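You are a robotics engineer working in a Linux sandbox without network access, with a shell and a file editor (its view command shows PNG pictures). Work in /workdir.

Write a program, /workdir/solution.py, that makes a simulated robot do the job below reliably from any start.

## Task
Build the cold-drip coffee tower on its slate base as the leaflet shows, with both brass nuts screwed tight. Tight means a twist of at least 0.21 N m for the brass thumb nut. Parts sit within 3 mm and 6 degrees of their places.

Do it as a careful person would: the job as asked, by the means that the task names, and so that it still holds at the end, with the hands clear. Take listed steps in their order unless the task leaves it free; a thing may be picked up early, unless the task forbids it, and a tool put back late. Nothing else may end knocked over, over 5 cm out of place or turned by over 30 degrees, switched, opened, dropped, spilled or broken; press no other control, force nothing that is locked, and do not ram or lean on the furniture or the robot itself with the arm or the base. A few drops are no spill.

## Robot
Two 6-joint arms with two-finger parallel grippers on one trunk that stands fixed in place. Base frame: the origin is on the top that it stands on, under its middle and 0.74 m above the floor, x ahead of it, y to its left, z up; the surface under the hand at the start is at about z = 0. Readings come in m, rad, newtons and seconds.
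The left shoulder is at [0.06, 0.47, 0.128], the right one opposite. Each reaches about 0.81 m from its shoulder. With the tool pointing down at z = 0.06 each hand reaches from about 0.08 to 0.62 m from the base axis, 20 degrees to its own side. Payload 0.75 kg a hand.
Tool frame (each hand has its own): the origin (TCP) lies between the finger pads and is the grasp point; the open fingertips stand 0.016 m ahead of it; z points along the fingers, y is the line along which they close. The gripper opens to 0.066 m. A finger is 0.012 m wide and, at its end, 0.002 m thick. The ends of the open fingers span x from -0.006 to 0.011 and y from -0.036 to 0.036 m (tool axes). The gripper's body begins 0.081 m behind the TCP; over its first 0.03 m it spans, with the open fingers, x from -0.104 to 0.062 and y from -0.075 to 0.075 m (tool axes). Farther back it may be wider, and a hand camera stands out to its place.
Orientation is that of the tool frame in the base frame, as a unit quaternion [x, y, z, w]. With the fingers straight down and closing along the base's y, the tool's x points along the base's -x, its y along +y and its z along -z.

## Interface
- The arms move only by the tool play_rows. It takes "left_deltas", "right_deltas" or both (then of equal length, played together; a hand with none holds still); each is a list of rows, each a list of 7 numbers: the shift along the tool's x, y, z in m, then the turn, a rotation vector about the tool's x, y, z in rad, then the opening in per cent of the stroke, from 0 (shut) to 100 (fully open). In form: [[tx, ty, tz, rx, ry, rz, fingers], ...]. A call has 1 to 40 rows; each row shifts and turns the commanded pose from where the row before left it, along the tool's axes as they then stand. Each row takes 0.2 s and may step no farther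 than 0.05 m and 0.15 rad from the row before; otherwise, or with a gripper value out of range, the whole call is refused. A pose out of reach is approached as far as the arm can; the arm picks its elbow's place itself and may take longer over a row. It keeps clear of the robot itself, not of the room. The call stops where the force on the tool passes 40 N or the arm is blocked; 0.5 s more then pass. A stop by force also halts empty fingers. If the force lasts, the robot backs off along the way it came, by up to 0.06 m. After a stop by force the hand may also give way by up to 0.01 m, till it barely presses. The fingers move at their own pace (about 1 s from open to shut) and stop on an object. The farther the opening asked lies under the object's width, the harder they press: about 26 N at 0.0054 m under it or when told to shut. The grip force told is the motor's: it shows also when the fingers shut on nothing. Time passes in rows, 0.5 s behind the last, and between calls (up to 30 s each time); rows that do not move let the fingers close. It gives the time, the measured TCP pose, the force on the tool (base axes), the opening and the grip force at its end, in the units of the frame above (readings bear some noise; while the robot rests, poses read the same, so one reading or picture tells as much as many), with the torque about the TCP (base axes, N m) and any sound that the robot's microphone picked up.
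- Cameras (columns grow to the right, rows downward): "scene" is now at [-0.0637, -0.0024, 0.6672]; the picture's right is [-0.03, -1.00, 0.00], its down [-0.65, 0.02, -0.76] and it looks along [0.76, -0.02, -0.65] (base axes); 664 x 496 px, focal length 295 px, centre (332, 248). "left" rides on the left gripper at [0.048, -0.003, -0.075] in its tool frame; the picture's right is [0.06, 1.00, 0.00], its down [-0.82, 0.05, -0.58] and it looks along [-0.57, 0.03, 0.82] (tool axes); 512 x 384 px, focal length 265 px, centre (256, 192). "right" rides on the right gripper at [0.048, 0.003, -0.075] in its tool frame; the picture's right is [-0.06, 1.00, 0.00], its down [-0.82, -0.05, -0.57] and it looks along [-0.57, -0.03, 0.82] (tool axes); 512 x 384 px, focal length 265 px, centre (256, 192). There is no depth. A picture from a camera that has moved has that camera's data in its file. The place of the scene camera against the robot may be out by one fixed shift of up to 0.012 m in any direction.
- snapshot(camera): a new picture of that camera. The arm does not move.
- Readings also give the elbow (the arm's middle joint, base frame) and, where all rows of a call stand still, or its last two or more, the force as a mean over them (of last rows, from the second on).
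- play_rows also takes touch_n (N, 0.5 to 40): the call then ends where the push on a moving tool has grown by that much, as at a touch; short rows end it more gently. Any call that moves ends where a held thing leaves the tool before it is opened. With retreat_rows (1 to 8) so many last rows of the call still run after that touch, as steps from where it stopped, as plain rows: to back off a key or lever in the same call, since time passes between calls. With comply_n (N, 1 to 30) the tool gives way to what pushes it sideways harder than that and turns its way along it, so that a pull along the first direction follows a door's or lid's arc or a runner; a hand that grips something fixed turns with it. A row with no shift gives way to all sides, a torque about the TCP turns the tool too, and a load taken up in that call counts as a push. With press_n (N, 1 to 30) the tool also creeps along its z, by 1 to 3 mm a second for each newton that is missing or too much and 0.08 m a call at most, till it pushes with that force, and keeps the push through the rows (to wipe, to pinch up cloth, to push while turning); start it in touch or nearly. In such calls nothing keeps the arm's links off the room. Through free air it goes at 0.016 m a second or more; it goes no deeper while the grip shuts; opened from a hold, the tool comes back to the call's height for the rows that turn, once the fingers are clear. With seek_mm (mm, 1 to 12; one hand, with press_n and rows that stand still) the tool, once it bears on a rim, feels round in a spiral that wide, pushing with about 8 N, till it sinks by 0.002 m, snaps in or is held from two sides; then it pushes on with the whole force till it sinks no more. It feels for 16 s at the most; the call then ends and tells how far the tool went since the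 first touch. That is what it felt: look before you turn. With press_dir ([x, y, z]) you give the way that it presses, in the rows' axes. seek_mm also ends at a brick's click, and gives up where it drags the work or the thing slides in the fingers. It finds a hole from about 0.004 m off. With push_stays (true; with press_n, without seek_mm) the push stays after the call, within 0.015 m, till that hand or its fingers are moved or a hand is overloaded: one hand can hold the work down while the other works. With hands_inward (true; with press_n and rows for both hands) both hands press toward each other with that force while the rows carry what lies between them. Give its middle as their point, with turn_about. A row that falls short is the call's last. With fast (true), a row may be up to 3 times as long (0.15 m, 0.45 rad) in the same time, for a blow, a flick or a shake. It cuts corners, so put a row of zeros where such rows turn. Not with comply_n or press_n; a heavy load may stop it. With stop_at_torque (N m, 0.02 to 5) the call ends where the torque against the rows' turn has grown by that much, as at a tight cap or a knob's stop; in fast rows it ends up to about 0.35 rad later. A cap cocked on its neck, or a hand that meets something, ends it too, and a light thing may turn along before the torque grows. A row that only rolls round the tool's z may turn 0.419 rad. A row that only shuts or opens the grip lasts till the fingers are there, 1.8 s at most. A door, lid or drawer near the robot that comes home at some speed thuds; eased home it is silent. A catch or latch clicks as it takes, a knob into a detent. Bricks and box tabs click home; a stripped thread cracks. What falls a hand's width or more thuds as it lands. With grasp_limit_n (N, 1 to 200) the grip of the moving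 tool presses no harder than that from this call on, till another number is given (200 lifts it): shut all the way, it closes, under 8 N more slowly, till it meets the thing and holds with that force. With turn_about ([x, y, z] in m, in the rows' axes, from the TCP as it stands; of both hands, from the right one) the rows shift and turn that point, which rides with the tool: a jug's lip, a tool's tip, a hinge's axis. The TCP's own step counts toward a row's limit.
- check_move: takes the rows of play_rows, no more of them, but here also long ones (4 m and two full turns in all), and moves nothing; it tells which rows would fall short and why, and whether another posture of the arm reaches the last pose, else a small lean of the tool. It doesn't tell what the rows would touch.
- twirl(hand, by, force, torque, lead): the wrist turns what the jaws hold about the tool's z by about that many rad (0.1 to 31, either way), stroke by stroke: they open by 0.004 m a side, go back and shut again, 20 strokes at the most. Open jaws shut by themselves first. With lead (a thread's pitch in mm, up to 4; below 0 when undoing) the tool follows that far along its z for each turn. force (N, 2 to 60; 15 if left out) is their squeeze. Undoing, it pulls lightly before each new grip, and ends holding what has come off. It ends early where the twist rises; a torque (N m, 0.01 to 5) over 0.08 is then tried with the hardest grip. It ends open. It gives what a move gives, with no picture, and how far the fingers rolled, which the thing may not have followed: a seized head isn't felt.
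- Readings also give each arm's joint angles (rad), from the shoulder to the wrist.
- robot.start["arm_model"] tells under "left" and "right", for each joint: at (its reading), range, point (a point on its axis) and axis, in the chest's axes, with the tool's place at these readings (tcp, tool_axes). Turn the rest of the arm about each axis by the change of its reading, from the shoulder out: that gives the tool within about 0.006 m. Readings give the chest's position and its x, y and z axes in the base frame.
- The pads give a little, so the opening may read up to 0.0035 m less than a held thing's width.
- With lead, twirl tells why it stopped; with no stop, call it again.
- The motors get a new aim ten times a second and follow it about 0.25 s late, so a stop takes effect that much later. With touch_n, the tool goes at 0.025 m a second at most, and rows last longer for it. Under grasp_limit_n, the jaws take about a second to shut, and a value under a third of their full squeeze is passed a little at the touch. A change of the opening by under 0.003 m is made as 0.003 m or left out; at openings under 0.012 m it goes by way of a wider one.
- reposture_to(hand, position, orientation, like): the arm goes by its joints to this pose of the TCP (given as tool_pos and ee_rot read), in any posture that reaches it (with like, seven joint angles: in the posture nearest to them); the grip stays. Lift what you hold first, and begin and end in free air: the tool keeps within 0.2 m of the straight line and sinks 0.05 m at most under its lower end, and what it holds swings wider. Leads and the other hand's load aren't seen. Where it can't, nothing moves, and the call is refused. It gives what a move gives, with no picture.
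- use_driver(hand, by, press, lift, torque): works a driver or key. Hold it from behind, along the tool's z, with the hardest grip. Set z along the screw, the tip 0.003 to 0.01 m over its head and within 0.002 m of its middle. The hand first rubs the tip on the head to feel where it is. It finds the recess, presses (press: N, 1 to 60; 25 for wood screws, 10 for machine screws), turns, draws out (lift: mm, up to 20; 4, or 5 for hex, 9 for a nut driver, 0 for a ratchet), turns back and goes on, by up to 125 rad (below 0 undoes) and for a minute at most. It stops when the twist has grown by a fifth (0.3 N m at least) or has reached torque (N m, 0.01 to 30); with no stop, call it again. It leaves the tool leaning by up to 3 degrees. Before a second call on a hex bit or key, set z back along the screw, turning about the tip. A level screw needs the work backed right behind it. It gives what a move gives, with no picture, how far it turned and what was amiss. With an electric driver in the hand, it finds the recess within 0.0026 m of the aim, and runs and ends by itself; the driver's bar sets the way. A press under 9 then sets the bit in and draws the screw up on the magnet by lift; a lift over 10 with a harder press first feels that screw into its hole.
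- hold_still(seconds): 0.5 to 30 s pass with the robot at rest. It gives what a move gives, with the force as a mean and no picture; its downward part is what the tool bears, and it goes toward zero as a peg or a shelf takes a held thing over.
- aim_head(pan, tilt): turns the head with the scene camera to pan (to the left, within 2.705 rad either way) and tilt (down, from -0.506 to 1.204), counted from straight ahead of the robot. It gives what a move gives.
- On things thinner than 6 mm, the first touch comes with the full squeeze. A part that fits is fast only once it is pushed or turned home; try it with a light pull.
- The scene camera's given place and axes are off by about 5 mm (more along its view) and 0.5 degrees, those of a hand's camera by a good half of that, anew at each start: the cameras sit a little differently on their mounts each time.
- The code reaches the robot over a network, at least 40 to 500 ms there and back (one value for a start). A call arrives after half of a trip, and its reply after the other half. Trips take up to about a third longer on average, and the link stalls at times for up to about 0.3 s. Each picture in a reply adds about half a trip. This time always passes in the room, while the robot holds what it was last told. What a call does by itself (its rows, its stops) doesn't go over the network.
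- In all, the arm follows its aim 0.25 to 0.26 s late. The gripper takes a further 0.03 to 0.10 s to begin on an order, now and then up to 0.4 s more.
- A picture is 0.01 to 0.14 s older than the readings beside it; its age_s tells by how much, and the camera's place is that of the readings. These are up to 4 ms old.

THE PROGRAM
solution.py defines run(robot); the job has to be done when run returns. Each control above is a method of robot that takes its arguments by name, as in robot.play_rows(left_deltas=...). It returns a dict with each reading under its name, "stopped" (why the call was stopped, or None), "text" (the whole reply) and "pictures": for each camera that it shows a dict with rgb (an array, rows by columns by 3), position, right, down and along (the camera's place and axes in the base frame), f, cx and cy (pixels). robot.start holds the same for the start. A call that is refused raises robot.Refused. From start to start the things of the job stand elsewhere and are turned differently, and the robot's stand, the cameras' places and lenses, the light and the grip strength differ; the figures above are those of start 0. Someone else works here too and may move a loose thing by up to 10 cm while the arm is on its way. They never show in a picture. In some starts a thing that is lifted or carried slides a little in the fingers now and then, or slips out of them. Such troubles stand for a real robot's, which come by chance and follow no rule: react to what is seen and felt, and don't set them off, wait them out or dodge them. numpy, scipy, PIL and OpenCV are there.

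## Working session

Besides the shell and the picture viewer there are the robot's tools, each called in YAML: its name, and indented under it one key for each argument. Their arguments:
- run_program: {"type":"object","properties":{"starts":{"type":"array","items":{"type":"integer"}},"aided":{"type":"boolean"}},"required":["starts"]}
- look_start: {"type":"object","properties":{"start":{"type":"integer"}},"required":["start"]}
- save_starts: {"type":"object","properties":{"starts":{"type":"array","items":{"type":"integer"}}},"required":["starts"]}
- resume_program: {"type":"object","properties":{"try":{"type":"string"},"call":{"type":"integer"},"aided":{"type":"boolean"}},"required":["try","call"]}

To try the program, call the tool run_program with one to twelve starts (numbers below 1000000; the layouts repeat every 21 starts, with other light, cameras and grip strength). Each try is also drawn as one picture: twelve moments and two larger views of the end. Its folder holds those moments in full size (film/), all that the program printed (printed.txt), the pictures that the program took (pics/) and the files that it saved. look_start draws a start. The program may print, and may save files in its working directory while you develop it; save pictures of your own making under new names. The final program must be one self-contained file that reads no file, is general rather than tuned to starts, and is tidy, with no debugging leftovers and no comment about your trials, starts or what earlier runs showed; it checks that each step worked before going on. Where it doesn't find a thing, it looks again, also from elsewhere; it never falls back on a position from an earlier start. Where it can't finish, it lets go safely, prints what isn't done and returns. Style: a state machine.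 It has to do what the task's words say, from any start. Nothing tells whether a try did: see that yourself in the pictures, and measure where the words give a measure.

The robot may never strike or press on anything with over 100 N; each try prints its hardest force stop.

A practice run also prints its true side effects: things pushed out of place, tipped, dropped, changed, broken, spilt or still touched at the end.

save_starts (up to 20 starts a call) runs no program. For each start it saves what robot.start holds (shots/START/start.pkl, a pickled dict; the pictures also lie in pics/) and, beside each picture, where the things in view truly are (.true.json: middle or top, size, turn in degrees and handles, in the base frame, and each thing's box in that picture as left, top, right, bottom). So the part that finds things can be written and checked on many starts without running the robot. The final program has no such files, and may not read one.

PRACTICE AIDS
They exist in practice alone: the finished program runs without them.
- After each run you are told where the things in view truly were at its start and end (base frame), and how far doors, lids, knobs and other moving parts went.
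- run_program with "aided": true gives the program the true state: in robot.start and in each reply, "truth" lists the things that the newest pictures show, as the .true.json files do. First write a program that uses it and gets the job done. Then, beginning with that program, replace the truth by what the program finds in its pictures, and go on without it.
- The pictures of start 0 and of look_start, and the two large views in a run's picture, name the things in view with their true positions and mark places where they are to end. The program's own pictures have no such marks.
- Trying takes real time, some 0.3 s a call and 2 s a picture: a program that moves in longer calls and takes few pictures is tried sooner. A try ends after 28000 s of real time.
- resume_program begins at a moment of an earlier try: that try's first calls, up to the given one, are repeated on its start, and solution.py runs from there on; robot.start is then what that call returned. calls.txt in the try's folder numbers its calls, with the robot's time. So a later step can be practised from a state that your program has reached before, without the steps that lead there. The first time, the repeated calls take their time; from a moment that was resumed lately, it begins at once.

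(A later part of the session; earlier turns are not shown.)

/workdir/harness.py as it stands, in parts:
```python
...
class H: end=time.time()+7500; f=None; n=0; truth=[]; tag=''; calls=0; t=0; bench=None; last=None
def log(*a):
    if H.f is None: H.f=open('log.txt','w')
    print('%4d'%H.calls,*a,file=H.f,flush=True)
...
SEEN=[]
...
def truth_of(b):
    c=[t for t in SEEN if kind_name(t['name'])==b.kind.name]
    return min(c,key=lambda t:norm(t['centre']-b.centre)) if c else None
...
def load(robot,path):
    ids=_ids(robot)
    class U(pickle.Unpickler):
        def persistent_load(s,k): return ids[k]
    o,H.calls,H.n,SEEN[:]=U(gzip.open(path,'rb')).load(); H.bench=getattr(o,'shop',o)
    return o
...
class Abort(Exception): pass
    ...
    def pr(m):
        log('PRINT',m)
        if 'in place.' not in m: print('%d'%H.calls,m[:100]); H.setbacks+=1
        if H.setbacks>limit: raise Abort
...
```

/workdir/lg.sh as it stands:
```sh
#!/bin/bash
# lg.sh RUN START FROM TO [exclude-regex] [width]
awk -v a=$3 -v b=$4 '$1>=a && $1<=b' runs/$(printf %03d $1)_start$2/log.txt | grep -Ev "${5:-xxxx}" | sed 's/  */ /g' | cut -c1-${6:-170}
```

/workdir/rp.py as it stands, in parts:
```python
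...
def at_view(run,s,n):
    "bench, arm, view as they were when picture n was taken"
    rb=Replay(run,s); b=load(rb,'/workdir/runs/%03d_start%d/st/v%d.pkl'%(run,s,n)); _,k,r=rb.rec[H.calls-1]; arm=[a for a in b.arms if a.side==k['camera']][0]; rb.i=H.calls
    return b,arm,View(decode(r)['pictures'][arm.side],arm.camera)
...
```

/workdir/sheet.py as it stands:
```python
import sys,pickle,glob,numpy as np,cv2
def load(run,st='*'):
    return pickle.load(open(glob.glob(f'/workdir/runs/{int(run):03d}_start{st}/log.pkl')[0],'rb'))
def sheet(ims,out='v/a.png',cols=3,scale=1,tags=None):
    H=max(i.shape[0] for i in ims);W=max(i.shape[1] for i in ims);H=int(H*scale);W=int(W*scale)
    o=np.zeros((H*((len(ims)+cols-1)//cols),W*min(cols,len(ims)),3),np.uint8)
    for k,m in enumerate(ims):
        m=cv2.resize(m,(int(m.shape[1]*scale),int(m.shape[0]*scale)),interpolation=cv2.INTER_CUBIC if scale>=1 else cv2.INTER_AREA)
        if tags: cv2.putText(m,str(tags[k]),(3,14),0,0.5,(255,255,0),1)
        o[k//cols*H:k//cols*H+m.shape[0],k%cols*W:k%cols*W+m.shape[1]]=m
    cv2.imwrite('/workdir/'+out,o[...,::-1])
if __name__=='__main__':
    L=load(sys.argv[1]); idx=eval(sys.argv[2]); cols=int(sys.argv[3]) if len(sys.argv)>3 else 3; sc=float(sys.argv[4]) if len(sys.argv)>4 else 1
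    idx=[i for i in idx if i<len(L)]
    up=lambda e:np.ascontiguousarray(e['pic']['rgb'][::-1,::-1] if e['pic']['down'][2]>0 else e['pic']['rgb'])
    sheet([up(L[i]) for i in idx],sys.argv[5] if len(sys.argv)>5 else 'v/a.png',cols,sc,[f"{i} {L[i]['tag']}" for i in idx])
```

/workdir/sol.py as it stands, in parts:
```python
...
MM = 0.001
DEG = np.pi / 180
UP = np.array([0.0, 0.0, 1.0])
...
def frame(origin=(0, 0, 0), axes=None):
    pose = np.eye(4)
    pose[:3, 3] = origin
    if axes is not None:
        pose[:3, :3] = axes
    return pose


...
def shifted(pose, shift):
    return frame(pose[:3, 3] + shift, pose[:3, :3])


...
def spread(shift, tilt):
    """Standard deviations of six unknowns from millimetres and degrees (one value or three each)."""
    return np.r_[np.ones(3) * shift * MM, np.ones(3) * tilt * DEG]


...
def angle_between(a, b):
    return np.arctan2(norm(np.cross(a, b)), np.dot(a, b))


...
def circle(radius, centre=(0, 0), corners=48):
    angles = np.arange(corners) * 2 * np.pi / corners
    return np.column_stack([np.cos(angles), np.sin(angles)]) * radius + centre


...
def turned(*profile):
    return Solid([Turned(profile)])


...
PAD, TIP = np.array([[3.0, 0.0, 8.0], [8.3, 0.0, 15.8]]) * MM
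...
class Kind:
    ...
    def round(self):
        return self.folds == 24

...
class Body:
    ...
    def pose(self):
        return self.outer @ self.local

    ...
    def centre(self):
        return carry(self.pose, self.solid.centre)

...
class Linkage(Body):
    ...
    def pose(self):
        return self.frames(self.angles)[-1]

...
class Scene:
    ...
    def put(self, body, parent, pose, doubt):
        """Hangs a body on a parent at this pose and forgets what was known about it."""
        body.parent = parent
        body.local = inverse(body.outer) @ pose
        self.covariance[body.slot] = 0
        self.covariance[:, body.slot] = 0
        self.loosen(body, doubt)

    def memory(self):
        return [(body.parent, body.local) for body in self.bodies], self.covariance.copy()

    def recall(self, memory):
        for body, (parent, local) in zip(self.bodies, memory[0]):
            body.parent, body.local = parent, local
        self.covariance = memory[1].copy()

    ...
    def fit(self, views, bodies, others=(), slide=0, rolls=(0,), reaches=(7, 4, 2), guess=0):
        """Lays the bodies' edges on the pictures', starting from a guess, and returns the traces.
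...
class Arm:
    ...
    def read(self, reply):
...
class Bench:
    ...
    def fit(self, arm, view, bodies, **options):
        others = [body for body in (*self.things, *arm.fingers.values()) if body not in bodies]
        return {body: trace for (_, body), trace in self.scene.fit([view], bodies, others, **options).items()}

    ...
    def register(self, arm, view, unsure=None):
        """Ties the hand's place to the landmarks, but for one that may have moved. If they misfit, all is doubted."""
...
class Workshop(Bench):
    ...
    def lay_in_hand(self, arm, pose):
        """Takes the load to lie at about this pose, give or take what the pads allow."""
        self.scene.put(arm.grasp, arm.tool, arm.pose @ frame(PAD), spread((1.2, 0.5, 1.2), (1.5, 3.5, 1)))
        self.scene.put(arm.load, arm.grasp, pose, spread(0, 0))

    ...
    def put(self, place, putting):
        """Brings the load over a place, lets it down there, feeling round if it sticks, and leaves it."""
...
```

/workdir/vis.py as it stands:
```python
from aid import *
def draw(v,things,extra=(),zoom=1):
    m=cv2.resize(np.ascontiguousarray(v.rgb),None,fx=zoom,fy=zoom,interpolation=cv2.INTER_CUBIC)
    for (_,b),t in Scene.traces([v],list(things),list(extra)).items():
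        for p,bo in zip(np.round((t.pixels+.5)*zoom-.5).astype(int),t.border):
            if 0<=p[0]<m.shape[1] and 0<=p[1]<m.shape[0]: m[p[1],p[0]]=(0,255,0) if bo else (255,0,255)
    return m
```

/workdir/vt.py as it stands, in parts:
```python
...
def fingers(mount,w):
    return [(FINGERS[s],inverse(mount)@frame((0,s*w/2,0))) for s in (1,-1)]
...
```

```bash
cd /workdir && ./lg.sh 33 24 0 999 | grep -E "shove|LOWER|TRUTH|LEG|RESUMED|PRINT" | cut -c1-130
```

```text
 57 RESUMED /workdir/runs/031_start24/st/j57.pkl 0.0006403124237433531
 57 LEG left [474.9 35.9] [387.7 -24.5] base [535.5 12.3] -21
 70 LOWER miss [ 0.6 0.7 0.6 -0.3 0.4 -0.5] z 22.2 F [ 1.7 -0.5 2.9] lead [ -1.7 6.9 16.1 -4.3 -12.7 6.3]
 71 shove tip [475.1 34.5 21.2] F [1.4 0.6 8.9] lead [ 0.3 14.1 15.2]
 72 shove tip [475.2 34.4 21.2] F [ 1.9 0.1 10.2] lead [ 0.8 14.3 14.8]
 73 shove tip [474.3 35.7 21.6] F [ 15.7 -10.9 3.8] lead [-17.9 -0.8 28.9]
 74 shove tip [470.7 38. 22.8] F [16. -8.6 2.2] lead [-38.6 5.9 25.9]
 75 shove tip [470.5 38.3 22.9] F [16.7 -4.8 6.5] lead [-65. 12.4 35.8]
 76 shove tip [470. 38.6 23.1] F [18.2 -3.2 9.4] lead [-88.7 17.3 38.9]
 77 shove tip [460.5 18.5 22.2] F [ 0.7 9.2 14.8] lead [-64.3 30.5 20. ]
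 78 shove tip [455. 19.6 22.7] F [18.3 -6.3 7. ] lead [-69.9 8.7 34.9]
 79 shove tip [443. 22.3 23.6] F [18.2 -5.9 6.4] lead [-76.4 13.6 34.1]
 80 shove tip [442.1 22.3 23.7] F [16.3 -1.5 10.7] lead [-98. 19.1 38.7]
 81 shove tip [430.1 1.7 23.5] F [ 1.7 11.1 15. ] lead [-61. 34.2 16.8]
 82 shove tip [428.2 2.2 23.7] F [18.1 -7.1 7.5] lead [-77.7 13.3 35.7]
 83 shove tip [427.4 -4.6 23.5] F [-5.5 20.4 19.5] lead [-71.5 39.9 7.2]
 84 shove tip [427.5 -4.7 23.7] F [16.7 -4.2 7. ] lead [-88.7 9.2 28.3]
 85 shove tip [421.9 -16.2 24. ] F [-6.8 22.2 16.7] lead [-73.4 33.4 7.2]
 86 shove tip [418.4 -37.1 24.5] F [-7.9 20.5 15.3] lead [-48.2 28.4 2.6]
 89 TRUTH MOVED slate tower base ([0.529, 0.013, 0.013], 0) -> [0.481, -0.026, 0.013] 0
```

```bash
cd /workdir && grep -H "not where it was" runs/02[5-9]*/log.txt runs/031*/log.txt | cut -c1-110; ./lg.sh 31 24 20 36 "nudge|sup [0-9.]* len [0-9]*$" 150 | tail -12; ./lg.sh 31 35 140 245 "nudge|LOWER|fit|stops so|grip" 150;  ./lg.sh 31 22 185 300 "nudge|LOWER|fit|stops so|grip" 150 | head -24
```

```text
runs/027_start12/log.txt: 263 PRINT PUT: the nut is not where it was
runs/027_start4/log.txt:  66 PRINT HAUL: the base is not where it was
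runs/027_start4/log.txt:  94 PRINT HAUL: the base is not where it was
runs/027_start7/log.txt:  57 PRINT HAUL: the base is not where it was
runs/027_start7/log.txt:  88 PRINT HAUL: the base is not where it was
runs/027_start9/log.txt:  83 PRINT PUT: the funnel is not where it was
runs/027_start9/log.txt: 136 PRINT PUT: the nut is not where it was
runs/027_start9/log.txt: 158 PRINT PUT: the carafe is not where it was
runs/027_start9/log.txt: 276 PRINT TAKE: the post is not where it was
runs/027_start9/log.txt: 358 PRINT PUT: the spreader is not where it was
runs/027_start9/log.txt: 373 PRINT PUT: the nut is not where it was
runs/027_start9/log.txt: 395 PRINT PUT: the nut is not where it was
runs/031_start24/log.txt:  48 PRINT HAUL: the base is not where it was
runs/031_start24/log.txt: 263 PRINT TAKE: the funnel is not where it was
runs/031_start24/log.txt: 300 PRINT TAKE: the funnel is not where it was
 27 found 0.61 carafe tilt 0.8 err [-0.2 -0.5 -0.3] ttilt 0 11
 27 found 0.60 globe tilt 92.8 err [-0.2 -0.5 -0.1] ttilt 90 11
 27 found 0.55 spreader tilt 1.2 err [-1. 0.3 -0.2] ttilt 0 11
 27 found 0.55 stopper tilt 4.3 err [ 0.6 -0. 0.9] ttilt 0 11
 27 found 0.46 post tilt 89.8 err [16.3 6.7 0.3] ttilt 90 11
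 27 found 0.53 nut tilt 1.8 err [0.2 0.4 0.7] ttilt 0 11
 27 found 0.50 nut tilt 0.5 err [-0.3 -0.1 0.9] ttilt 0 11
 27 found 0.31 post tilt 91.8 err [ 18.2 10.7 -12.3] ttilt 90 11
 30 fit 13 sup 0.68 len 2382 | 0.91 base tilt 0.0 err [ 0.4 -0.5 0.2] ttilt 0
 32 examined 0.63 globe tilt 89.8 err [ 0.2 -0.4 0.7] ttilt 90
 36 fit 16 sup 0.68 len 1631 | 0.83 base tilt 0.0 err [ 0.4 -0.5 0.2] ttilt 0
 36 examined 0.59 nut tilt 3.9 err [ 0.7 -0.1 1.4] ttilt 0
 140 PRINT HAUL: the left arm fell short: stopped in row 7 (left hand): the arm was blocked (hand on something outside); the commanded pose is now the
 140 ===== RECOVER post pic 33 t 487 cpu 177
 143 ===== SEARCH post pic 33 t 490 cpu 177
 146 TRUTH MOVED slate tower base ([0.485, 0.078, 0.013], 0) -> [0.481, 0.08, 0.013] 0
 146 sweep base 0.87
 151 ===== SITE post pic 36 t 524 cpu 181
 151 ===== PLAN post pic 36 t 524 cpu 181
 151 ===== TAKE post pic 36 t 524 cpu 183
 151 WAY post tilt 89.9 err [-1.1 1.8 0.5] ttilt 90 right 11.8 2.6 b-160 l 5 r1 q3 1.43 q4 0.09 q5 1.25 Place
 153 audit 37 post 0.44
 166 ===== PUT post pic 39 t 555 cpu 184
 166 PUTTING 2.4 b 91 l 5 r1 q3 1.09 q4 0.16 q5 1.20
 168 audit 40
 180 TRUTH MOVED cherry post ([0.345, 0.026, 0.022], 91) -> [0.346, 0.028, 0.01] 90
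 180 ===== PLAN post pic 42 t 587 cpu 185
 180 ===== TAKE post pic 42 t 587 cpu 185
 180 WAY post tilt 90.6 err [ 0.4 1.2 -0.1] ttilt 90 left 4.9 3.7 b -90 l 32 r0 q3 1.63 q4 -0.64 q5 0.67 Seat
 185 audit 43 post 0.72
 195 ===== PUT post pic 45 t 627 cpu 186
 195 PUTTING 0.6 b 0 l 57 r1 q3 1.80 q4 1.38 q5 0.80
 197 audit 46
 225 TRUTH MOVED cherry post ([0.481, 0.147, 0.131], 1) -> [0.48, 0.146, 0.119] 0
 225 ===== PLAN post pic 49 t 696 cpu 187
 225 ACCEPT post tilt 0.1 err [ 1.6 -1.1 0. ] ttilt 0 miss [ 1.1 -0.2 -0.2] true miss [-1. 1. -0.2]
 225 PRINT The post is in place.
 225 ===== PLAN post pic 49 t 696 cpu 187
 225 ===== TAKE post pic 49 t 696 cpu 188
 225 WAY post tilt 89.8 err [-1. -0.6 -0. ] ttilt 90 right 4.8 2.8 b 3 l 14 r0 q3 1.77 q4 0.02 q5 0.75 Seat
 229 audit 50 wide shelf 0.64 post 0.72
 241 ===== PUT post pic 52 t 738 cpu 188
 241 PUTTING 0.9 b 89 l 75 r1 q3 1.36 q4 1.73 q5 0.95
 243 audit 53
 185 shove tip [424.8 -58.3 21.3] F [1.2 8. 6.6] lead [-41.7 24.6 23. ]
 186 shove tip [424.5 -58.8 21.4] F [-2.1 9.8 11.5] lead [-65. 29.5 22.9]
 187 shove tip [424.5 -59. 21.4] F [-4.6 12.5 11.2] lead [-90. 28.4 22.5]
 188 shove tip [424.9 -59.4 21.6] F [-10.3 10.8 12. ] lead [-114.8 30.2 14.8]
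 189 shove tip [431.7 -65. 21.4] F [-11.2 10.2 11.1] lead [-124.6 29.6 9. ]
 190 PRINT HAUL: the right arm fell short: stopped in row 6 (right hand): the arm was blocked (hand on something outside); the commanded pose is now t
 190 ===== RECOVER post pic 40 t 625 cpu 166
 193 ===== SEARCH post pic 40 t 629 cpu 166
 196 TRUTH MOVED slate tower base ([0.485, -0.037, 0.013], 0) -> [0.454, -0.006, 0.013] 0
 196 sweep base 0.84
 201 ===== SITE post pic 43 t 662 cpu 168
 201 ===== PLAN post pic 43 t 662 cpu 169
 201 ===== TAKE post pic 43 t 662 cpu 171
 201 WAY post tilt 90.0 err [-1.1 -1.8 0.3] ttilt 90 right 16.7 2.6 b 3 l 5 r0 q3 1.50 q4 -0.04 q5 1.02 Place
 203 audit 44 post 0.74 post 0.75
 211 ===== PUT post pic 46 t 684 cpu 172
 211 PUTTING 2.3 b -92 l 5 r0 q3 2.33 q4 -0.14 q5 0.80
 213 audit 47
 226 TRUTH MOVED cherry post ([0.337, -0.414, 0.027], 90) -> [0.336, -0.415, 0.01] 90
 226 ===== PLAN post pic 49 t 718 cpu 173
 226 ===== TAKE post pic 49 t 718 cpu 175
 226 WAY post tilt 90.6 err [-0.4 0.2 -1.1] ttilt 90 right 10.8 3.6 b -97 l 5 r1 q3 2.32 q4 -0.15 q5 0.80 Seat
 228 audit 50 post 0.70
 235 ===== PUT post pic 52 t 739 cpu 176
```

```bash
cd /workdir && export OMP_NUM_THREADS=1; grep -H "globe tilt.*grasp" runs/031_start{21,26,31}/log.txt | awk '{k=$1$4} !(k in s){s[k]; print}' | cut -c10-150; cat > g1.py <<'E'
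from rp import *
import sol
P=((7.3, 0), (9, 2.1), (9, 11.8), (20.3, 14.9), (27, 25.2), (27.7, 34.2), (27.7, 43.1), (26.4, 51.8),(21.3, 61), (21.3, 68), (18.5, 68))
ims=[]
for s,n in ((35,149),(35,151),(35,148),(35,147)):
    b,arm,view=at_view(31,s,n); ims.append(view.rgb[20:290,130:400].astype(np.uint8))
import re
for s in (21,26,31):
    n=[int(m[1]) for m in re.finditer(r'fit (\d+) .*globe tilt.*grasp',open('/workdir/runs/031_start%d/log.txt'%s).read())][-1]
    b,arm,view=at_view(31,s,n); ims.append(view.rgb[20:290,130:400].astype(np.uint8))
    b,arm,view=at_view(31,s,n+1); ims.append(view.rgb[20:290,130:400].astype(np.uint8))
from sheet import sheet
os.chdir('/workdir'); sheet(ims[:8],cols=4,scale=1.4)
E
python3 g1.py
```

```text
start21/log.txt: 971 fit 142 sup 0.51 len 1094 | 0.51 globe tilt 2.5 err [-0.4  0.2 -1. ] ttilt 0 grasp [-0.4  0.  -0.6 -0.1 -1.  -0.1]
start21/log.txt: 973 fit 143 sup 0.53 len 1092 | 0.53 globe tilt 1.1 err [-0.9 -0.4 -1.3] ttilt 1 grasp [-0.5  0.1  0.2  0.2 -0.5  0.2]
start21/log.txt: 975 fit 144 sup 0.53 len 1085 | 0.53 globe tilt 1.4 err [-0.2  0.7 -0.3] ttilt 1 grasp [-0.4  0.1 -0.5  1.1 -1.1  0.3]
start26/log.txt: 971 fit 152 sup 0.48 len 1122 | 0.48 globe tilt 73.6 err [ 2.  -1.   1.5] ttilt 70 grasp [-0.3  0.1 -1.4  0.9 -1.6  0.2]
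start26/log.txt: 974 fit 153 sup 0.57 len 1128 | 0.57 globe tilt 3.1 err [-1.   1.2 -1.3] ttilt 3 grasp [-0.  -0.7 -0.8  2.5 -0.2  0.9]
start26/log.txt: 976 fit 154 sup 0.58 len 1153 | 0.58 globe tilt 0.8 err [-0.1  2.2 -1.2] ttilt 4 grasp [ 0.1 -0.5  0.1  1.   0.5  0.5]
start31/log.txt: 819 fit 116 sup 0.51 len 1106 | 0.51 globe tilt 1.6 err [-1.1 -0.9 -0.4] ttilt 0 grasp [-0.1  0.6 -0.2  0.7 -1.6  0.1]
start31/log.txt: 821 fit 117 sup 0.50 len 1103 | 0.50 globe tilt 1.5 err [-0.  -0.6 -1.8] ttilt 1 grasp [-0.2 -0.   0.7  1.2 -1.   0.9]
start31/log.txt: 823 fit 118 sup 0.51 len 1107 | 0.51 globe tilt 0.3 err [ 0.4 -0.3 -1.2] ttilt 1 grasp [-0.2  0.1  0.8  0.5 -0.9  0.6]
```

View /workdir/v/a.png

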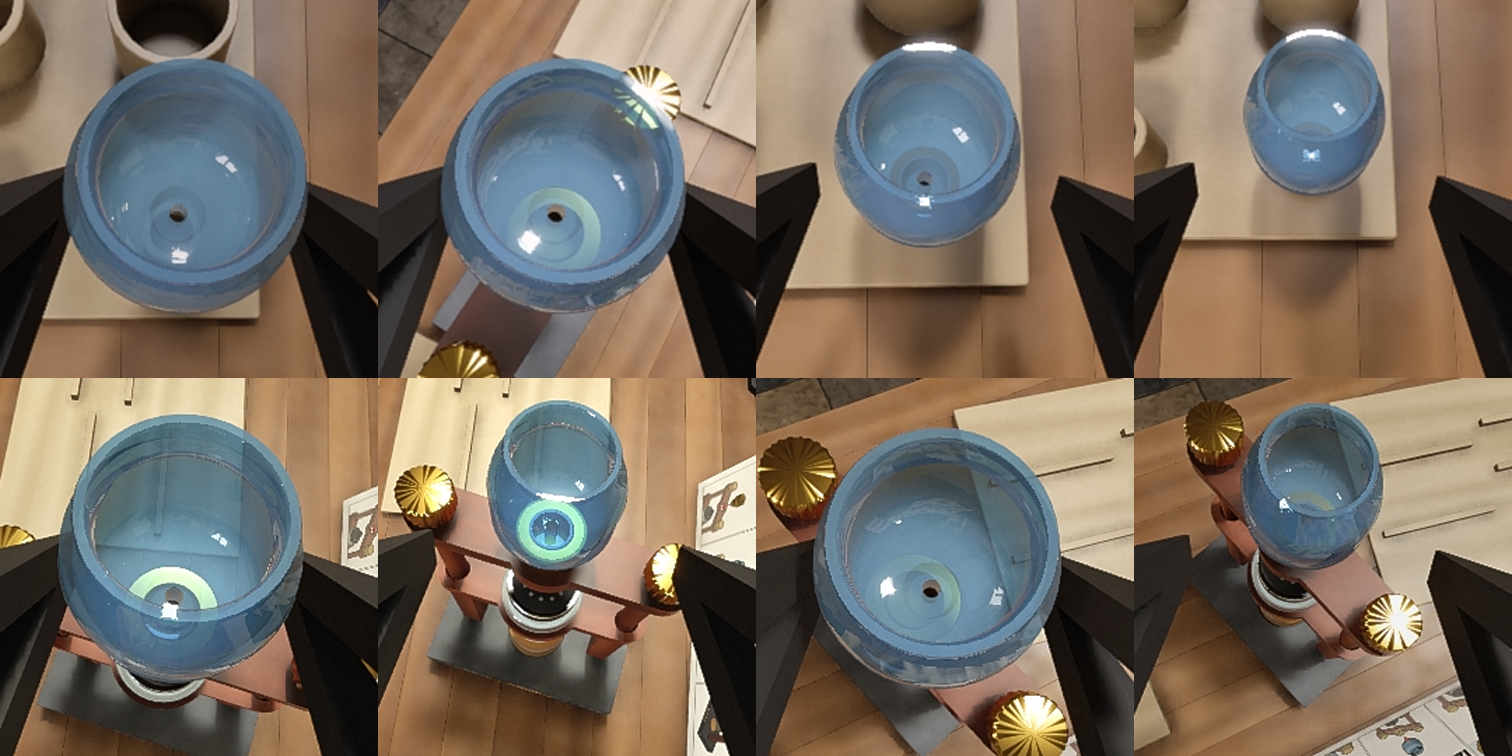

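```bash
cd /workdir && export OMP_NUM_THREADS=1; cat > g1.py <<'E'
from rp import *
import sol
os.chdir('/tmp/rp')
P=((7.3, 0), (9, 2.1), (9, 11.8), (20.3, 14.9), (27, 25.2), (27.7, 34.2), (27.7, 43.1), (26.4, 51.8),(21.3, 61), (21.3, 68), (18.5, 68))
V=[at_view(31,s,n)+(dict([t for t in SEEN if 'water' in t['name']][0]),) for s,n in ((35,149),(35,151),(35,153),(21,142),(21,144),(26,152),(26,154),(31,116),(31,118))]
print([v[3]['tilt'] for v in V])
for inner in [((18.5,20),),((18.5,61),(2.2,12)),((18.5,61),(2.2,14)),((18.5,61),(2.2,16)),((18.5,61),(2.2,18)),((18.5,59),(2.2,16)),((18.5,63),(2.2,16)),((2.2,16),)]:
    S=turned(*P,*inner); o=[]
    for b,arm,view,t in V:
        m=b.scene.memory(); p=arm.load; p.solid=S
        for _ in range(2):
            b.lay_in_hand(arm,p.pose); tr=b.fit(arm,view,[p],reaches=(12,7,4,2))[p]
        H.bench=b
        o.append('%.1f/%.1f/%.2f'%(angle_between(p.pose[:3,2],UP)/DEG,(p.centre[2]-t['centre'][2])*1e3,tr.support)); b.scene.recall(m)
    print(inner,*o)
E
python3 g1.py
```

```text
[0, 4, 5, 0, 1, 70, 4, 0, 1]
((18.5, 20),) 4.7/-0.9/0.51 2.7/-1.6/0.53 1.4/-1.6/0.57 2.6/-1.0/0.50 1.4/-0.5/0.52 72.3/1.4/0.48 2.4/-1.7/0.59 1.6/-0.4/0.51 0.8/-1.0/0.47
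((18.5, 61), (2.2, 12)) 4.8/-1.0/0.55 1.3/-1.7/0.57 1.1/-1.7/0.61 2.5/-1.0/0.55 1.3/-0.4/0.55 72.1/1.3/0.55 2.5/-1.9/0.63 1.8/-0.3/0.54 0.8/-1.0/0.49
((18.5, 61), (2.2, 14)) 4.7/-1.0/0.55 1.3/-1.7/0.57 1.1/-1.7/0.61 2.5/-1.0/0.55 1.4/-0.4/0.55 72.1/1.3/0.56 2.6/-1.9/0.63 1.8/-0.3/0.53 0.6/-1.2/0.54
((18.5, 61), (2.2, 16)) 4.7/-1.0/0.55 1.0/-1.7/0.57 1.1/-1.7/0.61 2.5/-1.0/0.55 1.3/-0.5/0.55 72.1/1.3/0.56 2.7/-1.9/0.63 1.7/-0.3/0.53 0.5/-1.3/0.52
((18.5, 61), (2.2, 18)) 4.7/-1.0/0.55 1.0/-1.7/0.57 1.0/-1.7/0.61 2.6/-1.0/0.55 1.4/-0.4/0.55 72.1/1.3/0.56 2.7/-1.9/0.63 1.7/-0.3/0.53 0.5/-1.2/0.54
((18.5, 59), (2.2, 16)) 4.7/-1.0/0.55 1.1/-1.7/0.57 1.2/-1.7/0.60 2.5/-1.0/0.54 1.3/-0.4/0.55 72.0/1.3/0.55 2.8/-1.9/0.62 1.7/-0.3/0.53 0.6/-1.2/0.54
((18.5, 63), (2.2, 16)) 4.8/-1.0/0.55 1.1/-1.7/0.57 1.0/-1.7/0.61 2.6/-1.0/0.55 1.3/-0.4/0.55 71.9/1.3/0.55 2.7/-1.9/0.64 1.8/-0.4/0.53 0.5/-1.3/0.52
((2.2, 16),) 4.6/-1.0/0.55 0.9/-1.7/0.58 1.1/-1.6/0.62 2.6/-1.0/0.55 1.4/-0.4/0.55 73.9/1.3/0.54 2.4/-1.8/0.63 1.7/-0.3/0.54 0.5/-1.3/0.52
```

```bash
cd /workdir && export OMP_NUM_THREADS=1; cat > g2.py <<'E'
from rp import *
import sol
os.chdir('/tmp/rp')
P=((7.3, 0), (9, 2.1), (9, 11.8), (20.3, 14.9), (27, 25.2), (27.7, 34.2), (27.7, 43.1), (26.4, 51.8),(21.3, 61), (21.3, 68), (18.5, 68),(18.5,61),(2.2,16))
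S=turned(*P); ims=[]
for s,n in ((35,149),(21,142),(31,116)):
    b,arm,view=at_view(31,s,n); p=arm.load; p.solid=S
    b.lay_in_hand(arm,frame(p.centre-S.centre)); b.scene.put(arm.grasp, arm.tool, arm.pose @ frame(PAD), spread(1.2,0.1))
    tr=b.fit(arm,view,[p],reaches=(12,7,4,2))[p]
    m=cv2.resize(view.rgb.astype(np.uint8),None,fx=3,fy=3,interpolation=cv2.INTER_CUBIC)
    for q in tr.pixels: cv2.circle(m,tuple(np.round(q*3+1).astype(int)),1,(255,0,0),-1)
    c=np.round(tr.pixels.mean(0)*3).astype(int); ims.append(m[c[1]-290:c[1]+310,c[0]-280:c[0]+280]); print(tr.support)
cv2.imwrite('/workdir/v/a.png',np.hstack(ims)[...,::-1])
E
python3 g2.py; sed -n '63,77p;159,166p' src/20_solids.py
```

```text
0.495967536241342
0.5119221494489176
0.525562031454952
class Turned:
    """A round piece; its profile (radius, height in mm) runs from the bottom face to the top face."""

    def __init__(self, profile, centre=(0, 0)):
        self.profile = np.array(profile, float) * MM
        self.centre = np.array(centre, float) * MM
        self.section = Section(np.vstack([self.profile, self.profile[::-1] * (-1, 1)]))
        self.rings = np.array([at_height(circle(r, self.centre), z) for r, z in self.profile])
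        self.edges = loft_edges(self.rings)

    def distance(self, points):
        radius = np.hypot(points[:, 0] - self.centre[0], points[:, 1] - self.centre[1])
        return self.section.distance(radius, points[:, 2])


    def outline(self, eye):
        """The edge samples that would show from a point, and which of them border on what lies behind."""
        sight = eye - self.edges[:, :3]
        front_a = (sight * self.edges[:, 6:9]).sum(1) > 0
        front_b = (sight * self.edges[:, 9:12]).sum(1) > 0
        shows = (front_a != front_b) | (self.creased & front_a)
        return self.edges[shows], (front_a != front_b)[shows]
```

View /workdir/v/a.png

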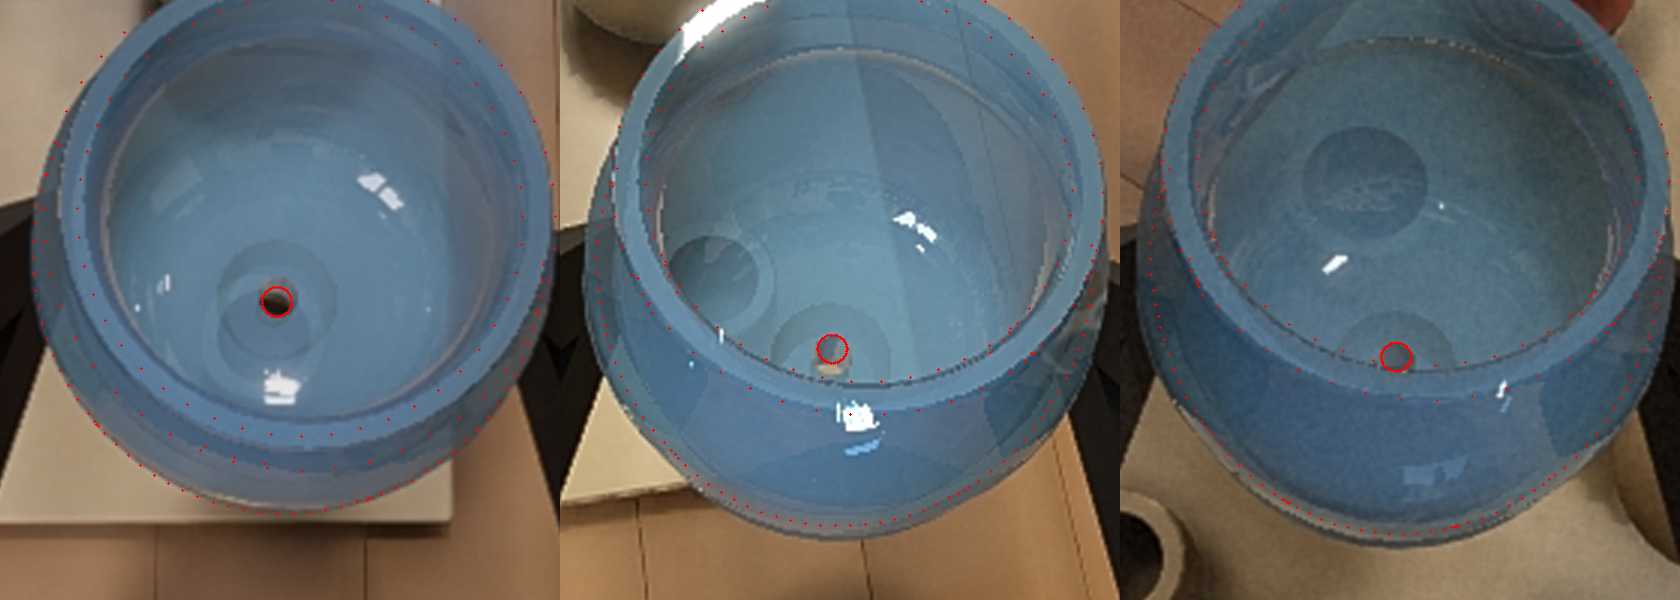

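```bash
cd /workdir && export OMP_NUM_THREADS=1; cat > g3.py <<'E'
from rp import *
import sol,re
os.chdir('/tmp/rp')
V=[at_view(31,s,n)+(dict([t for t in SEEN if 'water' in t['name']][0]),) for s,n in ((35,149),(35,151),(35,153),(21,142),(21,144),(26,152),(26,154),(31,116),(31,118))]
print([v[3]['tilt'] for v in V],V[0][3]['size'])
def ev(ro,ri,top,rb,neck=61,v=False):
    S=turned((7.3, 0), (9, 2.1), (9, 11.8), (20.3, 14.9), (27+rb, 25.2), (27.7+rb, 34.2), (27.7+rb, 43.1), (26.4+rb, 51.8),(ro, neck), (ro, top), (ri, top),(2.2,15)); o=[]; T=0
    for b,arm,view,t in V:
        m=b.scene.memory(); p=arm.load; p.solid=S; R=[]
        for dz in (0,1.5):
            b.scene.recall(m); pose=shifted(p.pose,p.pose[:3,2]*dz*MM)
            for _ in range(2):
                b.lay_in_hand(arm,pose); tr=b.scene.fit([view],[p],list(arm.fingers.values()),reaches=(7,4,2))[view,p]; pose=p.pose
            R.append((tr.support,'%.1f/%.1f/%.2f'%(angle_between(p.pose[:3,2],UP)/DEG,(p.centre[2]-t['centre'][2])*1e3,tr.support)))
        o.append(max(R)[1]); T+=max(R)[0]; b.scene.recall(m)
    print(ro,ri,top,rb,'%.3f'%(T/9),*o,flush=True)
for a in [(21.3,18.5,68,0),(21.3,18.5,68,.3),(21.6,18.8,68,.3),(22,19,68,.3),(21.3,18.5,67,.3),(21.3,18.5,66,.3),(21.6,18.8,67,.3),(21.6,19,66,.3),(22,19.2,67,.3),(22,19.2,66,.3),(22,19.2,65,.3),(21.3,18.5,69,.3)]: ev(*a)
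E
python3 g3.py
```

```text
[0, 4, 5, 0, 1, 70, 4, 0, 1] [0.056, 0.056, 0.068]
21.3 18.5 68 0 0.566 4.7/-1.0/0.56 1.1/-1.7/0.58 1.1/-1.6/0.62 2.6/-1.0/0.54 1.5/-0.5/0.55 73.9/1.3/0.54 1.8/-1.5/0.64 1.8/-0.3/0.54 0.6/-1.3/0.53
21.3 18.5 68 0.3 0.585 4.0/-1.2/0.58 2.1/-1.7/0.60 1.3/-1.8/0.64 2.2/-1.2/0.58 1.3/-0.8/0.58 73.2/0.9/0.54 0.7/-1.6/0.66 1.4/-0.5/0.55 0.6/-1.4/0.54
21.6 18.8 68 0.3 0.563 4.8/-1.9/0.55 0.9/-2.5/0.56 1.1/-2.5/0.62 2.8/-1.8/0.55 1.6/-1.3/0.54 74.0/0.8/0.54 2.0/-2.5/0.63 1.9/-1.0/0.54 0.6/-2.0/0.52
22 19 68 0.3 0.544 6.0/-2.7/0.53 1.2/-3.6/0.55 1.7/-3.6/0.59 3.3/-2.2/0.53 2.3/-1.7/0.52 74.4/0.9/0.54 3.2/-3.5/0.64 2.4/-1.7/0.51 1.7/-2.5/0.49
21.3 18.5 67 0.3 0.605 3.7/-0.7/0.62 2.9/-1.2/0.63 1.4/-1.2/0.65 2.4/-0.6/0.60 1.1/0.0/0.58 73.3/1.1/0.57 0.3/-1.0/0.67 1.3/-0.0/0.57 1.3/-0.7/0.56
21.3 18.5 66 0.3 0.637 3.4/-0.4/0.67 1.8/-0.5/0.64 3.6/-0.3/0.66 2.5/0.1/0.63 1.4/0.6/0.64 72.5/1.1/0.62 2.0/-0.3/0.70 2.0/0.7/0.61 0.3/-0.0/0.57
21.6 18.8 67 0.3 0.583 4.6/-1.4/0.59 3.1/-1.9/0.61 0.8/-2.0/0.63 2.8/-1.1/0.58 1.7/-0.8/0.55 73.3/1.3/0.54 0.9/-1.8/0.65 1.8/-0.5/0.56 1.2/-1.3/0.52
21.6 19 66 0.3 0.622 4.6/-0.8/0.65 1.4/-0.9/0.63 1.0/-1.2/0.63 3.2/-0.5/0.62 2.0/0.1/0.62 73.4/1.2/0.59 2.6/-0.7/0.68 2.5/-0.1/0.59 1.0/-0.6/0.59
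22 19.2 67 0.3 0.554 5.7/-2.4/0.55 1.8/-3.0/0.56 1.1/-2.9/0.61 3.6/-1.8/0.54 2.5/-1.4/0.53 74.3/0.9/0.55 2.1/-2.9/0.62 2.6/-1.3/0.54 1.3/-2.2/0.49
22 19.2 66 0.3 0.568 5.7/-1.7/0.57 3.7/-2.2/0.59 0.5/-2.5/0.62 3.6/-1.2/0.56 2.6/-0.7/0.56 74.4/1.2/0.54 1.8/-2.2/0.64 2.7/-0.8/0.54 1.9/-1.3/0.49
22 19.2 65 0.3 0.582 5.5/-1.3/0.61 2.8/-1.6/0.60 0.8/-1.9/0.62 3.8/-0.3/0.56 2.8/0.1/0.56 74.1/1.2/0.58 3.0/-1.2/0.65 3.3/0.2/0.53 1.5/-0.7/0.53
21.3 18.5 69 0.3 0.577 4.3/-1.7/0.56 1.2/-2.3/0.59 1.4/-2.2/0.64 2.2/-1.7/0.56 1.2/-1.3/0.59 73.4/0.8/0.55 1.0/-2.0/0.65 1.3/-1.3/0.54 0.6/-1.7/0.52
```

```bash
cd /workdir && export OMP_NUM_THREADS=1; sed -i 's/^for a in .*/for a in eval(sys.argv[1]): ev(*a)/' g3.py; python3 g3.py "[(21,18.5,68,.3),(21,18.2,68,.3),(20.7,18.2,68,.3),(20.5,18,68,.3),(20.3,17.8,68,.3),(20,17.5,68,.3),(20.5,18,68,.3,62),(20.5,18,68,.3,63),(20.5,18,68,.3,64),(20.5,18,68,.3,60),(20.5,18,68,.1,62)]"
```

```text
[0, 4, 5, 0, 1, 70, 4, 0, 1] [0.056, 0.056, 0.068]
21 18.5 68 0.3 0.631 3.3/-0.4/0.65 2.3/-0.6/0.63 1.9/-0.7/0.65 1.9/-0.5/0.65 1.0/0.1/0.64 71.8/1.2/0.56 2.0/-0.4/0.67 1.5/-0.2/0.63 0.7/-0.3/0.61
21 18.2 68 0.3 0.605 3.1/-0.6/0.61 2.8/-0.9/0.64 2.1/-1.0/0.65 1.7/-0.5/0.60 0.9/-0.1/0.62 72.3/1.2/0.55 0.7/-1.0/0.67 1.2/-0.3/0.57 0.9/-0.4/0.54
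20.7 18.2 68 0.3 0.661 2.3/0.3/0.69 2.6/0.2/0.68 3.3/0.4/0.67 1.3/0.2/0.67 0.2/0.8/0.67 71.0/1.2/0.61 2.7/0.2/0.69 0.8/0.5/0.64 0.3/0.4/0.64
20.5 18 68 0.3 0.678 1.5/0.7/0.71 3.0/0.6/0.68 3.8/0.9/0.69 0.7/0.6/0.68 0.3/1.2/0.69 70.5/1.2/0.62 3.0/0.6/0.73 0.5/0.9/0.65 0.6/0.8/0.66
20.3 17.8 68 0.3 0.699 0.9/1.1/0.71 3.5/1.0/0.71 4.2/1.3/0.72 0.3/1.1/0.69 0.7/1.6/0.71 70.4/1.2/0.65 3.4/1.0/0.76 0.1/1.3/0.67 1.0/1.2/0.67
20 17.5 68 0.3 0.691 0.4/1.7/0.70 4.6/1.6/0.69 4.9/1.9/0.71 0.6/1.5/0.70 1.6/2.1/0.71 73.6/1.6/0.55 4.0/1.6/0.77 0.7/1.8/0.69 1.8/1.7/0.70
20.5 18 68 0.3 0.678 1.5/0.7/0.70 3.0/0.6/0.68 3.8/0.9/0.69 0.7/0.6/0.68 0.3/1.2/0.68 70.5/1.2/0.61 3.0/0.6/0.72 0.4/0.9/0.66 0.6/0.9/0.67
20.5 18 68 0.3 0.684 1.5/0.7/0.72 3.1/0.6/0.68 3.8/0.9/0.69 0.7/0.7/0.68 0.3/1.2/0.69 70.6/1.2/0.63 3.0/0.6/0.73 0.4/0.9/0.66 0.5/0.9/0.67
20.5 18 68 0.3 0.683 1.5/0.7/0.72 3.1/0.6/0.68 3.8/0.9/0.69 0.7/0.7/0.68 0.3/1.2/0.68 70.6/1.2/0.63 3.1/0.6/0.74 0.4/0.9/0.67 0.6/0.8/0.67
20.5 18 68 0.3 0.680 1.6/0.7/0.71 3.0/0.6/0.68 3.8/0.9/0.69 0.8/0.6/0.68 0.3/1.2/0.69 70.4/1.2/0.63 3.0/0.5/0.73 0.5/0.9/0.65 0.6/0.9/0.66
20.5 18 68 0.1 0.656 2.2/0.8/0.68 2.7/0.8/0.67 3.3/1.0/0.66 1.1/0.7/0.66 0.1/1.3/0.67 70.9/1.6/0.60 2.7/0.7/0.69 0.7/1.0/0.64 0.3/0.9/0.64
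```

```bash
cd /workdir && cat > tilts.py <<'E'
import re,glob,sys,collections
K=collections.defaultdict(list)
for f in sorted(glob.glob('runs/%03d_*/log.txt'%int(sys.argv[1]))):
    seen=set(); n=0
    for l in open(f):
        if '=====' in l: n=0; put='PUT' in l
        m=re.match(r' *(\d+) fit (\d+) sup ([\d.]+) len (\d+) \| [\d.]+ (.*) tilt ([\d.]+) err \[(.*?)\] ttilt (\d+) grasp',l)
        if m and m[2] not in seen:
            seen.add(m[2]); n+=1; e=[float(x) for x in m[7].split()]
            if put and n==2: K[m[5]].append('%s#%s:%.0f/%s,z%.1f,%s'%(f.split('/')[1][9:],m[2],float(m[6]),m[8],e[2],m[3][1:]))
for k,v in K.items(): print(k,*v)
E
python3 tilts.py 31; sed -n '64,65p' src/25_things.py
```

```text
post 21#39:0/0,z0.7,.87 21#45:1/1,z0.3,.88 22#48:90/90,z-1.4,.77 22#54:0/1,z0.1,.86 22#62:1/1,z0.7,.88 24#44:0/0,z0.5,.85 24#50:0/0,z0.2,.85 26#40:0/0,z-0.2,.83 26#46:1/1,z0.7,.80 31#22:0/0,z-0.4,.87 31#28:1/1,z0.8,.86 33#32:0/1,z0.5,.89 33#38:0/0,z0.0,.89 35#41:91/91,z-0.6,.82 35#47:0/1,z0.7,.79 35#54:0/0,z1.0,.88 39#49:0/0,z0.5,.85 39#55:1/1,z0.4,.87
carafe 21#52:0/1,z-2.8,.61 22#68:0/3,z-1.4,.67 24#56:2/2,z0.9,.78 26#52:1/1,z-2.5,.55 31#35:1/1,z-2.3,.63 33#44:1/2,z-2.5,.66 35#60:1/1,z-1.1,.47 39#61:1/2,z-2.2,.57
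funnel 21#58:1/1,z-0.5,.59 24#62:0/30,z-1.1,.66 24#73:1/29,z-1.3,.65 26#58:1/0,z-0.0,.67 31#41:0/1,z0.5,.65 33#62:1/1,z-1.2,.58 35#66:0/2,z0.0,.62 39#67:0/2,z-1.8,.59 39#73:4/3,z-0.6,.55
wide shelf 21#64:1/1,z0.4,.76 26#64:0/0,z1.3,.68 31#47:0/0,z0.9,.83 33#68:0/0,z0.5,.72 33#77:0/1,z2.4,.92 33#86:0/1,z1.7,.90 35#74:0/1,z-1.4,.71
beaker 21#70:3/4,z0.2,.68 26#70:0/1,z-0.2,.63 31#53:0/1,z0.2,.72 35#80:0/0,z0.3,.74
sieve 21#76:1/1,z0.1,.79 26#76:1/0,z0.2,.80 31#59:0/1,z0.6,.80 35#86:0/0,z0.9,.79
spreader 21#82:1/2,z-0.9,.85 26#82:0/2,z-0.1,.84 31#65:4/2,z-1.1,.71 35#92:0/1,z-0.0,.83
narrow shelf 21#88:0/0,z1.0,.78 26#88:0/0,z1.5,.70 31#71:1/1,z0.5,.85 35#98:0/0,z0.4,.79 35#104:0/0,z0.3,.70
nut 21#105:1/3,z1.8,.64 21#122:2/2,z-1.7,.75 26#94:2/5,z-0.9,.68 26#113:1/4,z-2.1,.73 31#77:2/2,z-1.1,.65 31#94:6/7,z-0.7,.56 35#110:0/19,z-0.2,.60 35#126:0/5,z-1.1,.62
dripper 21#138:1/1,z0.3,.82 26#142:90/91,z1.6,.80 26#148:0/1,z0.9,.77 31#112:4/1,z-1.2,.78 35#145:1/1,z-0.0,.78
globe 21#144:1/1,z-0.3,.53 26#154:1/4,z-1.2,.58 31#118:0/1,z-1.2,.51 35#151:1/4,z-1.7,.52
stopper 21#150:0/2,z0.5,.85 26#160:0/3,z-0.1,.87 31#124:1/3,z-0.5,.83
DRIPPER = turned((1.8, 0), (3.3, 10.5), (9.3, 12.6), (12.1, 18), (12.1, 28.3), (17.7, 28.3), (17.7, 43.9),
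                 (10.8, 43.9), (10.8, 30))
```

```bash
cd /workdir && export OMP_NUM_THREADS=1; cat > g4.py <<'E'
from rp import *
import sol,re
os.chdir('/tmp/rp')
name=sys.argv[1]
F={'carafe':(lambda R,a,b,c,d,ro,top,ri,fl:((25.9,0),(R,2),(R,a),(b,c),(ro,d),(ro,top),(ri,top),(ri,fl)),[27.9,41,26.2,48.5,56.4,22.4,62.7,19.3,4],[.15,0,.4,0,1.5,.4,0,.4,0]),
'funnel':(lambda R,a,top,ri,h,z:((8,0),(17,12),(17,a),(R,a),(R,top),(ri,top),(h,z)),[26.1,17.3,29.6,22,1.8,8],[0,1,0,.4,.3,1]),
'nut':(lambda R,a,b,r2,top:((4.5,13),(4.5,0),(7.6,0),(7.6,a),(R,a),(R,b),(r2,top)),[14.15,6,16.9,1,18.7],[.15,.5,.5,0,0]),
'beaker':(lambda R,a,top,ri,fl,rw:((20,0),(rw,5.5),(rw,a),(R,a),(R,top),(ri,top),(ri,fl)),[28.8,33,45.5,21.7,4,23.5],[0,1,0,.3,1,0])}[name]
V=[]
for f in sorted(glob.glob('/workdir/runs/031_*/log.txt')):
    s=int(f.split('start')[1].split('/')[0]); N=sorted({int(m[1]) for m in re.finditer(r'fit (\d+) .*%s tilt.*grasp'%name,open(f).read())})
    for n in ([N[0],N[-1]] if N else []):
        b,arm,view=at_view(31,s,n); t=dict(truth_of(arm.load))
        if abs(t['tilt']-angle_between(arm.load.pose[:3,2],UP)/DEG)<8: V.append((b,arm,view,t))
def ev(a):
    S=turned(*F[0](*a)); o=[]; T=0
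    for b,arm,view,t in V:
        m=b.scene.memory(); p=arm.load; p.solid=S; R=[]
        for dz in (0,2):
            b.scene.recall(m); pose=shifted(p.pose,p.pose[:3,2]*dz*MM)
            for _ in range(2):
                b.lay_in_hand(arm,pose); tr=b.scene.fit([view],[p],list(arm.fingers.values()),reaches=(7,4,2))[view,p]; pose=p.pose
            R.append((tr.support,angle_between(p.pose[:3,2],UP)/DEG-t['tilt'],(p.centre[2]-t['centre'][2])*1e3))
        o.append(max(R)); b.scene.recall(m)
    return np.array(o)
a=np.array(F[1],float); o=ev(a); pr=lambda:print(a,'%.3f'%o[:,0].mean(),'tilt',o[:,1],'z',o[:,2],flush=True); print(name,V[0][3]['size']); pr()
for it in range(3):
    for i in np.flatnonzero(F[2]):
        for sg in (-1,1):
            moved=False
            for _ in range(3):
                c=a.copy(); c[i]+=sg*F[2][i]
                if name=='carafe' and i==5: c[7]+=sg*F[2][i]
                q=ev(c)
                if q[:,0].mean()<o[:,0].mean()+.001: break
                a,o,moved=c,q,True
            if moved: break
pr()
E
(python3 g4.py carafe; python3 g4.py beaker) > /tmp/g4a.txt 2>&1 & (python3 g4.py funnel; python3 g4.py nut) > /tmp/g4b.txt 2>&1; wait; cat /tmp/g4a.txt /tmp/g4b.txt
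```

```text
carafe [0.056, 0.056, 0.063]
[27.9 41.  26.2 48.5 56.4 22.4 62.7 19.3  4. ] 0.616 tilt [ 1.7 -0.6  2.5 -2.4  0.7 -0.6  0.1  0.1  1.7  0.2  2.  -1.2  1.1  0.4  1.  -1.2] z [-1.7 -2.7 -1.9 -1.5  0.8  0.8 -2.1 -2.5 -1.9 -2.3 -1.6 -2.5 -1.3 -1.3 -2.5 -2.3]
[28.5 41.  25.8 48.5 54.9 22.  62.7 20.1  4. ] 0.743 tilt [ 0.9 -0.3  0.4 -0.5  0.6 -0.6 -0.2  0.2 -0.3 -0.6  0.6  0.2  0.2  0.4 -0.3 -0.6] z [-1.4 -2.1 -1.2 -1.   0.8  0.8 -1.3 -1.8 -1.  -1.4 -0.9 -2.  -0.8 -0.5 -1.8 -1.9]
beaker [0.058, 0.058, 0.046]
[28.8 33.  45.5 21.7  4.  23.5] 0.687 tilt [-0.2 -0.9  0.4 -0.7 -0.6 -0.7  0.2  0.6] z [ 0.2  0.3  1.1 -0.2  0.   0.2  0.5  0.4]
[28.8 34.  45.5 21.7  3.  23.5] 0.689 tilt [-0.2 -0.8  0.3 -0.7 -0.8 -0.8  0.2  0.5] z [ 0.2  0.3  1.3 -0.  -0.   0.1  0.5  0.4]
funnel [0.052, 0.052, 0.03]
[26.1 17.3 29.6 22.   1.8  8. ] 0.611 tilt [ 1.5 -0.4  0.9  0.3  0.8 -0.2 -0.7  0.6  0.3  0.  -1.6  1.4 -1.7] z [ 0.2 -1.  -0.8  0.6 -0.   0.6  0.5 -0.2 -1.3 -0.3  0.  -1.9 -0.4]
[26.1 15.3 29.6 23.2  1.8  8. ] 0.715 tilt [ 0.7  0.8  0.9 -0.2  1.5 -0.3 -0.3  0.8 -0.7  0.2  1.1 -0.3 -0.3] z [ 1.1  0.4 -0.4  1.1  0.1 -0.2 -0.1  0.4 -1.   0.7  1.2 -1.4 -0.4]
nut [0.028, 0.028, 0.018]
[14.2  6.  16.9  1.  18.7] 0.698 tilt [ 1.  -0.1  5.2 -3.   5.4 -3.4  4.9 -2.4] z [ 0.5 -1.8 -0.  -2.5 -0.2 -0.6 -1.8 -1.1]
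[14.6  6.  16.9  1.  18.7] 0.718 tilt [ 2.2 -0.3  4.4 -1.2  5.2  0.6  2.8 -1.3] z [-2.1 -4.  -2.7 -4.5 -2.9 -3.  -4.3 -3.6]
```

```bash
cd /workdir && export OMP_NUM_THREADS=1; cat > g2.py <<'E'
from rp import *
import sol
os.chdir('/tmp/rp')
ims=[]
for s,n in ((35,108),(21,103),(31,75),(26,92),(35,146)):
    b,arm,view=at_view(31,s,n); p=arm.load or b.built[9]; S=p.solid
    if arm.load: b.lay_in_hand(arm,frame(p.centre-S.centre)); b.scene.put(arm.grasp, arm.tool, arm.pose @ frame(PAD), spread(1.2,0.1))
    else: b.register(arm,view)
    tr=b.fit(arm,view,[p],reaches=(12,7,4,2))[p]; k=5
    m=cv2.resize(view.rgb.astype(np.uint8),None,fx=k,fy=k,interpolation=cv2.INTER_CUBIC)
    for q in tr.pixels: cv2.circle(m,tuple(np.round(q*k+2).astype(int)),1,(0,0,255),-1)
    c=np.round(tr.pixels.mean(0)*k).astype(int); ims.append(m[c[1]-220:c[1]+220,c[0]-220:c[0]+220]); print(tr.support)
cv2.imwrite('/workdir/v/a.png',np.hstack([ims[i] for i in (0,1,2,4)])[...,::-1])
E
python3 g2.py
```

```text
0.7614929070465261
0.597201975342329
0.6096491130593671
0.6678270193223494
0.7762982736724849
```

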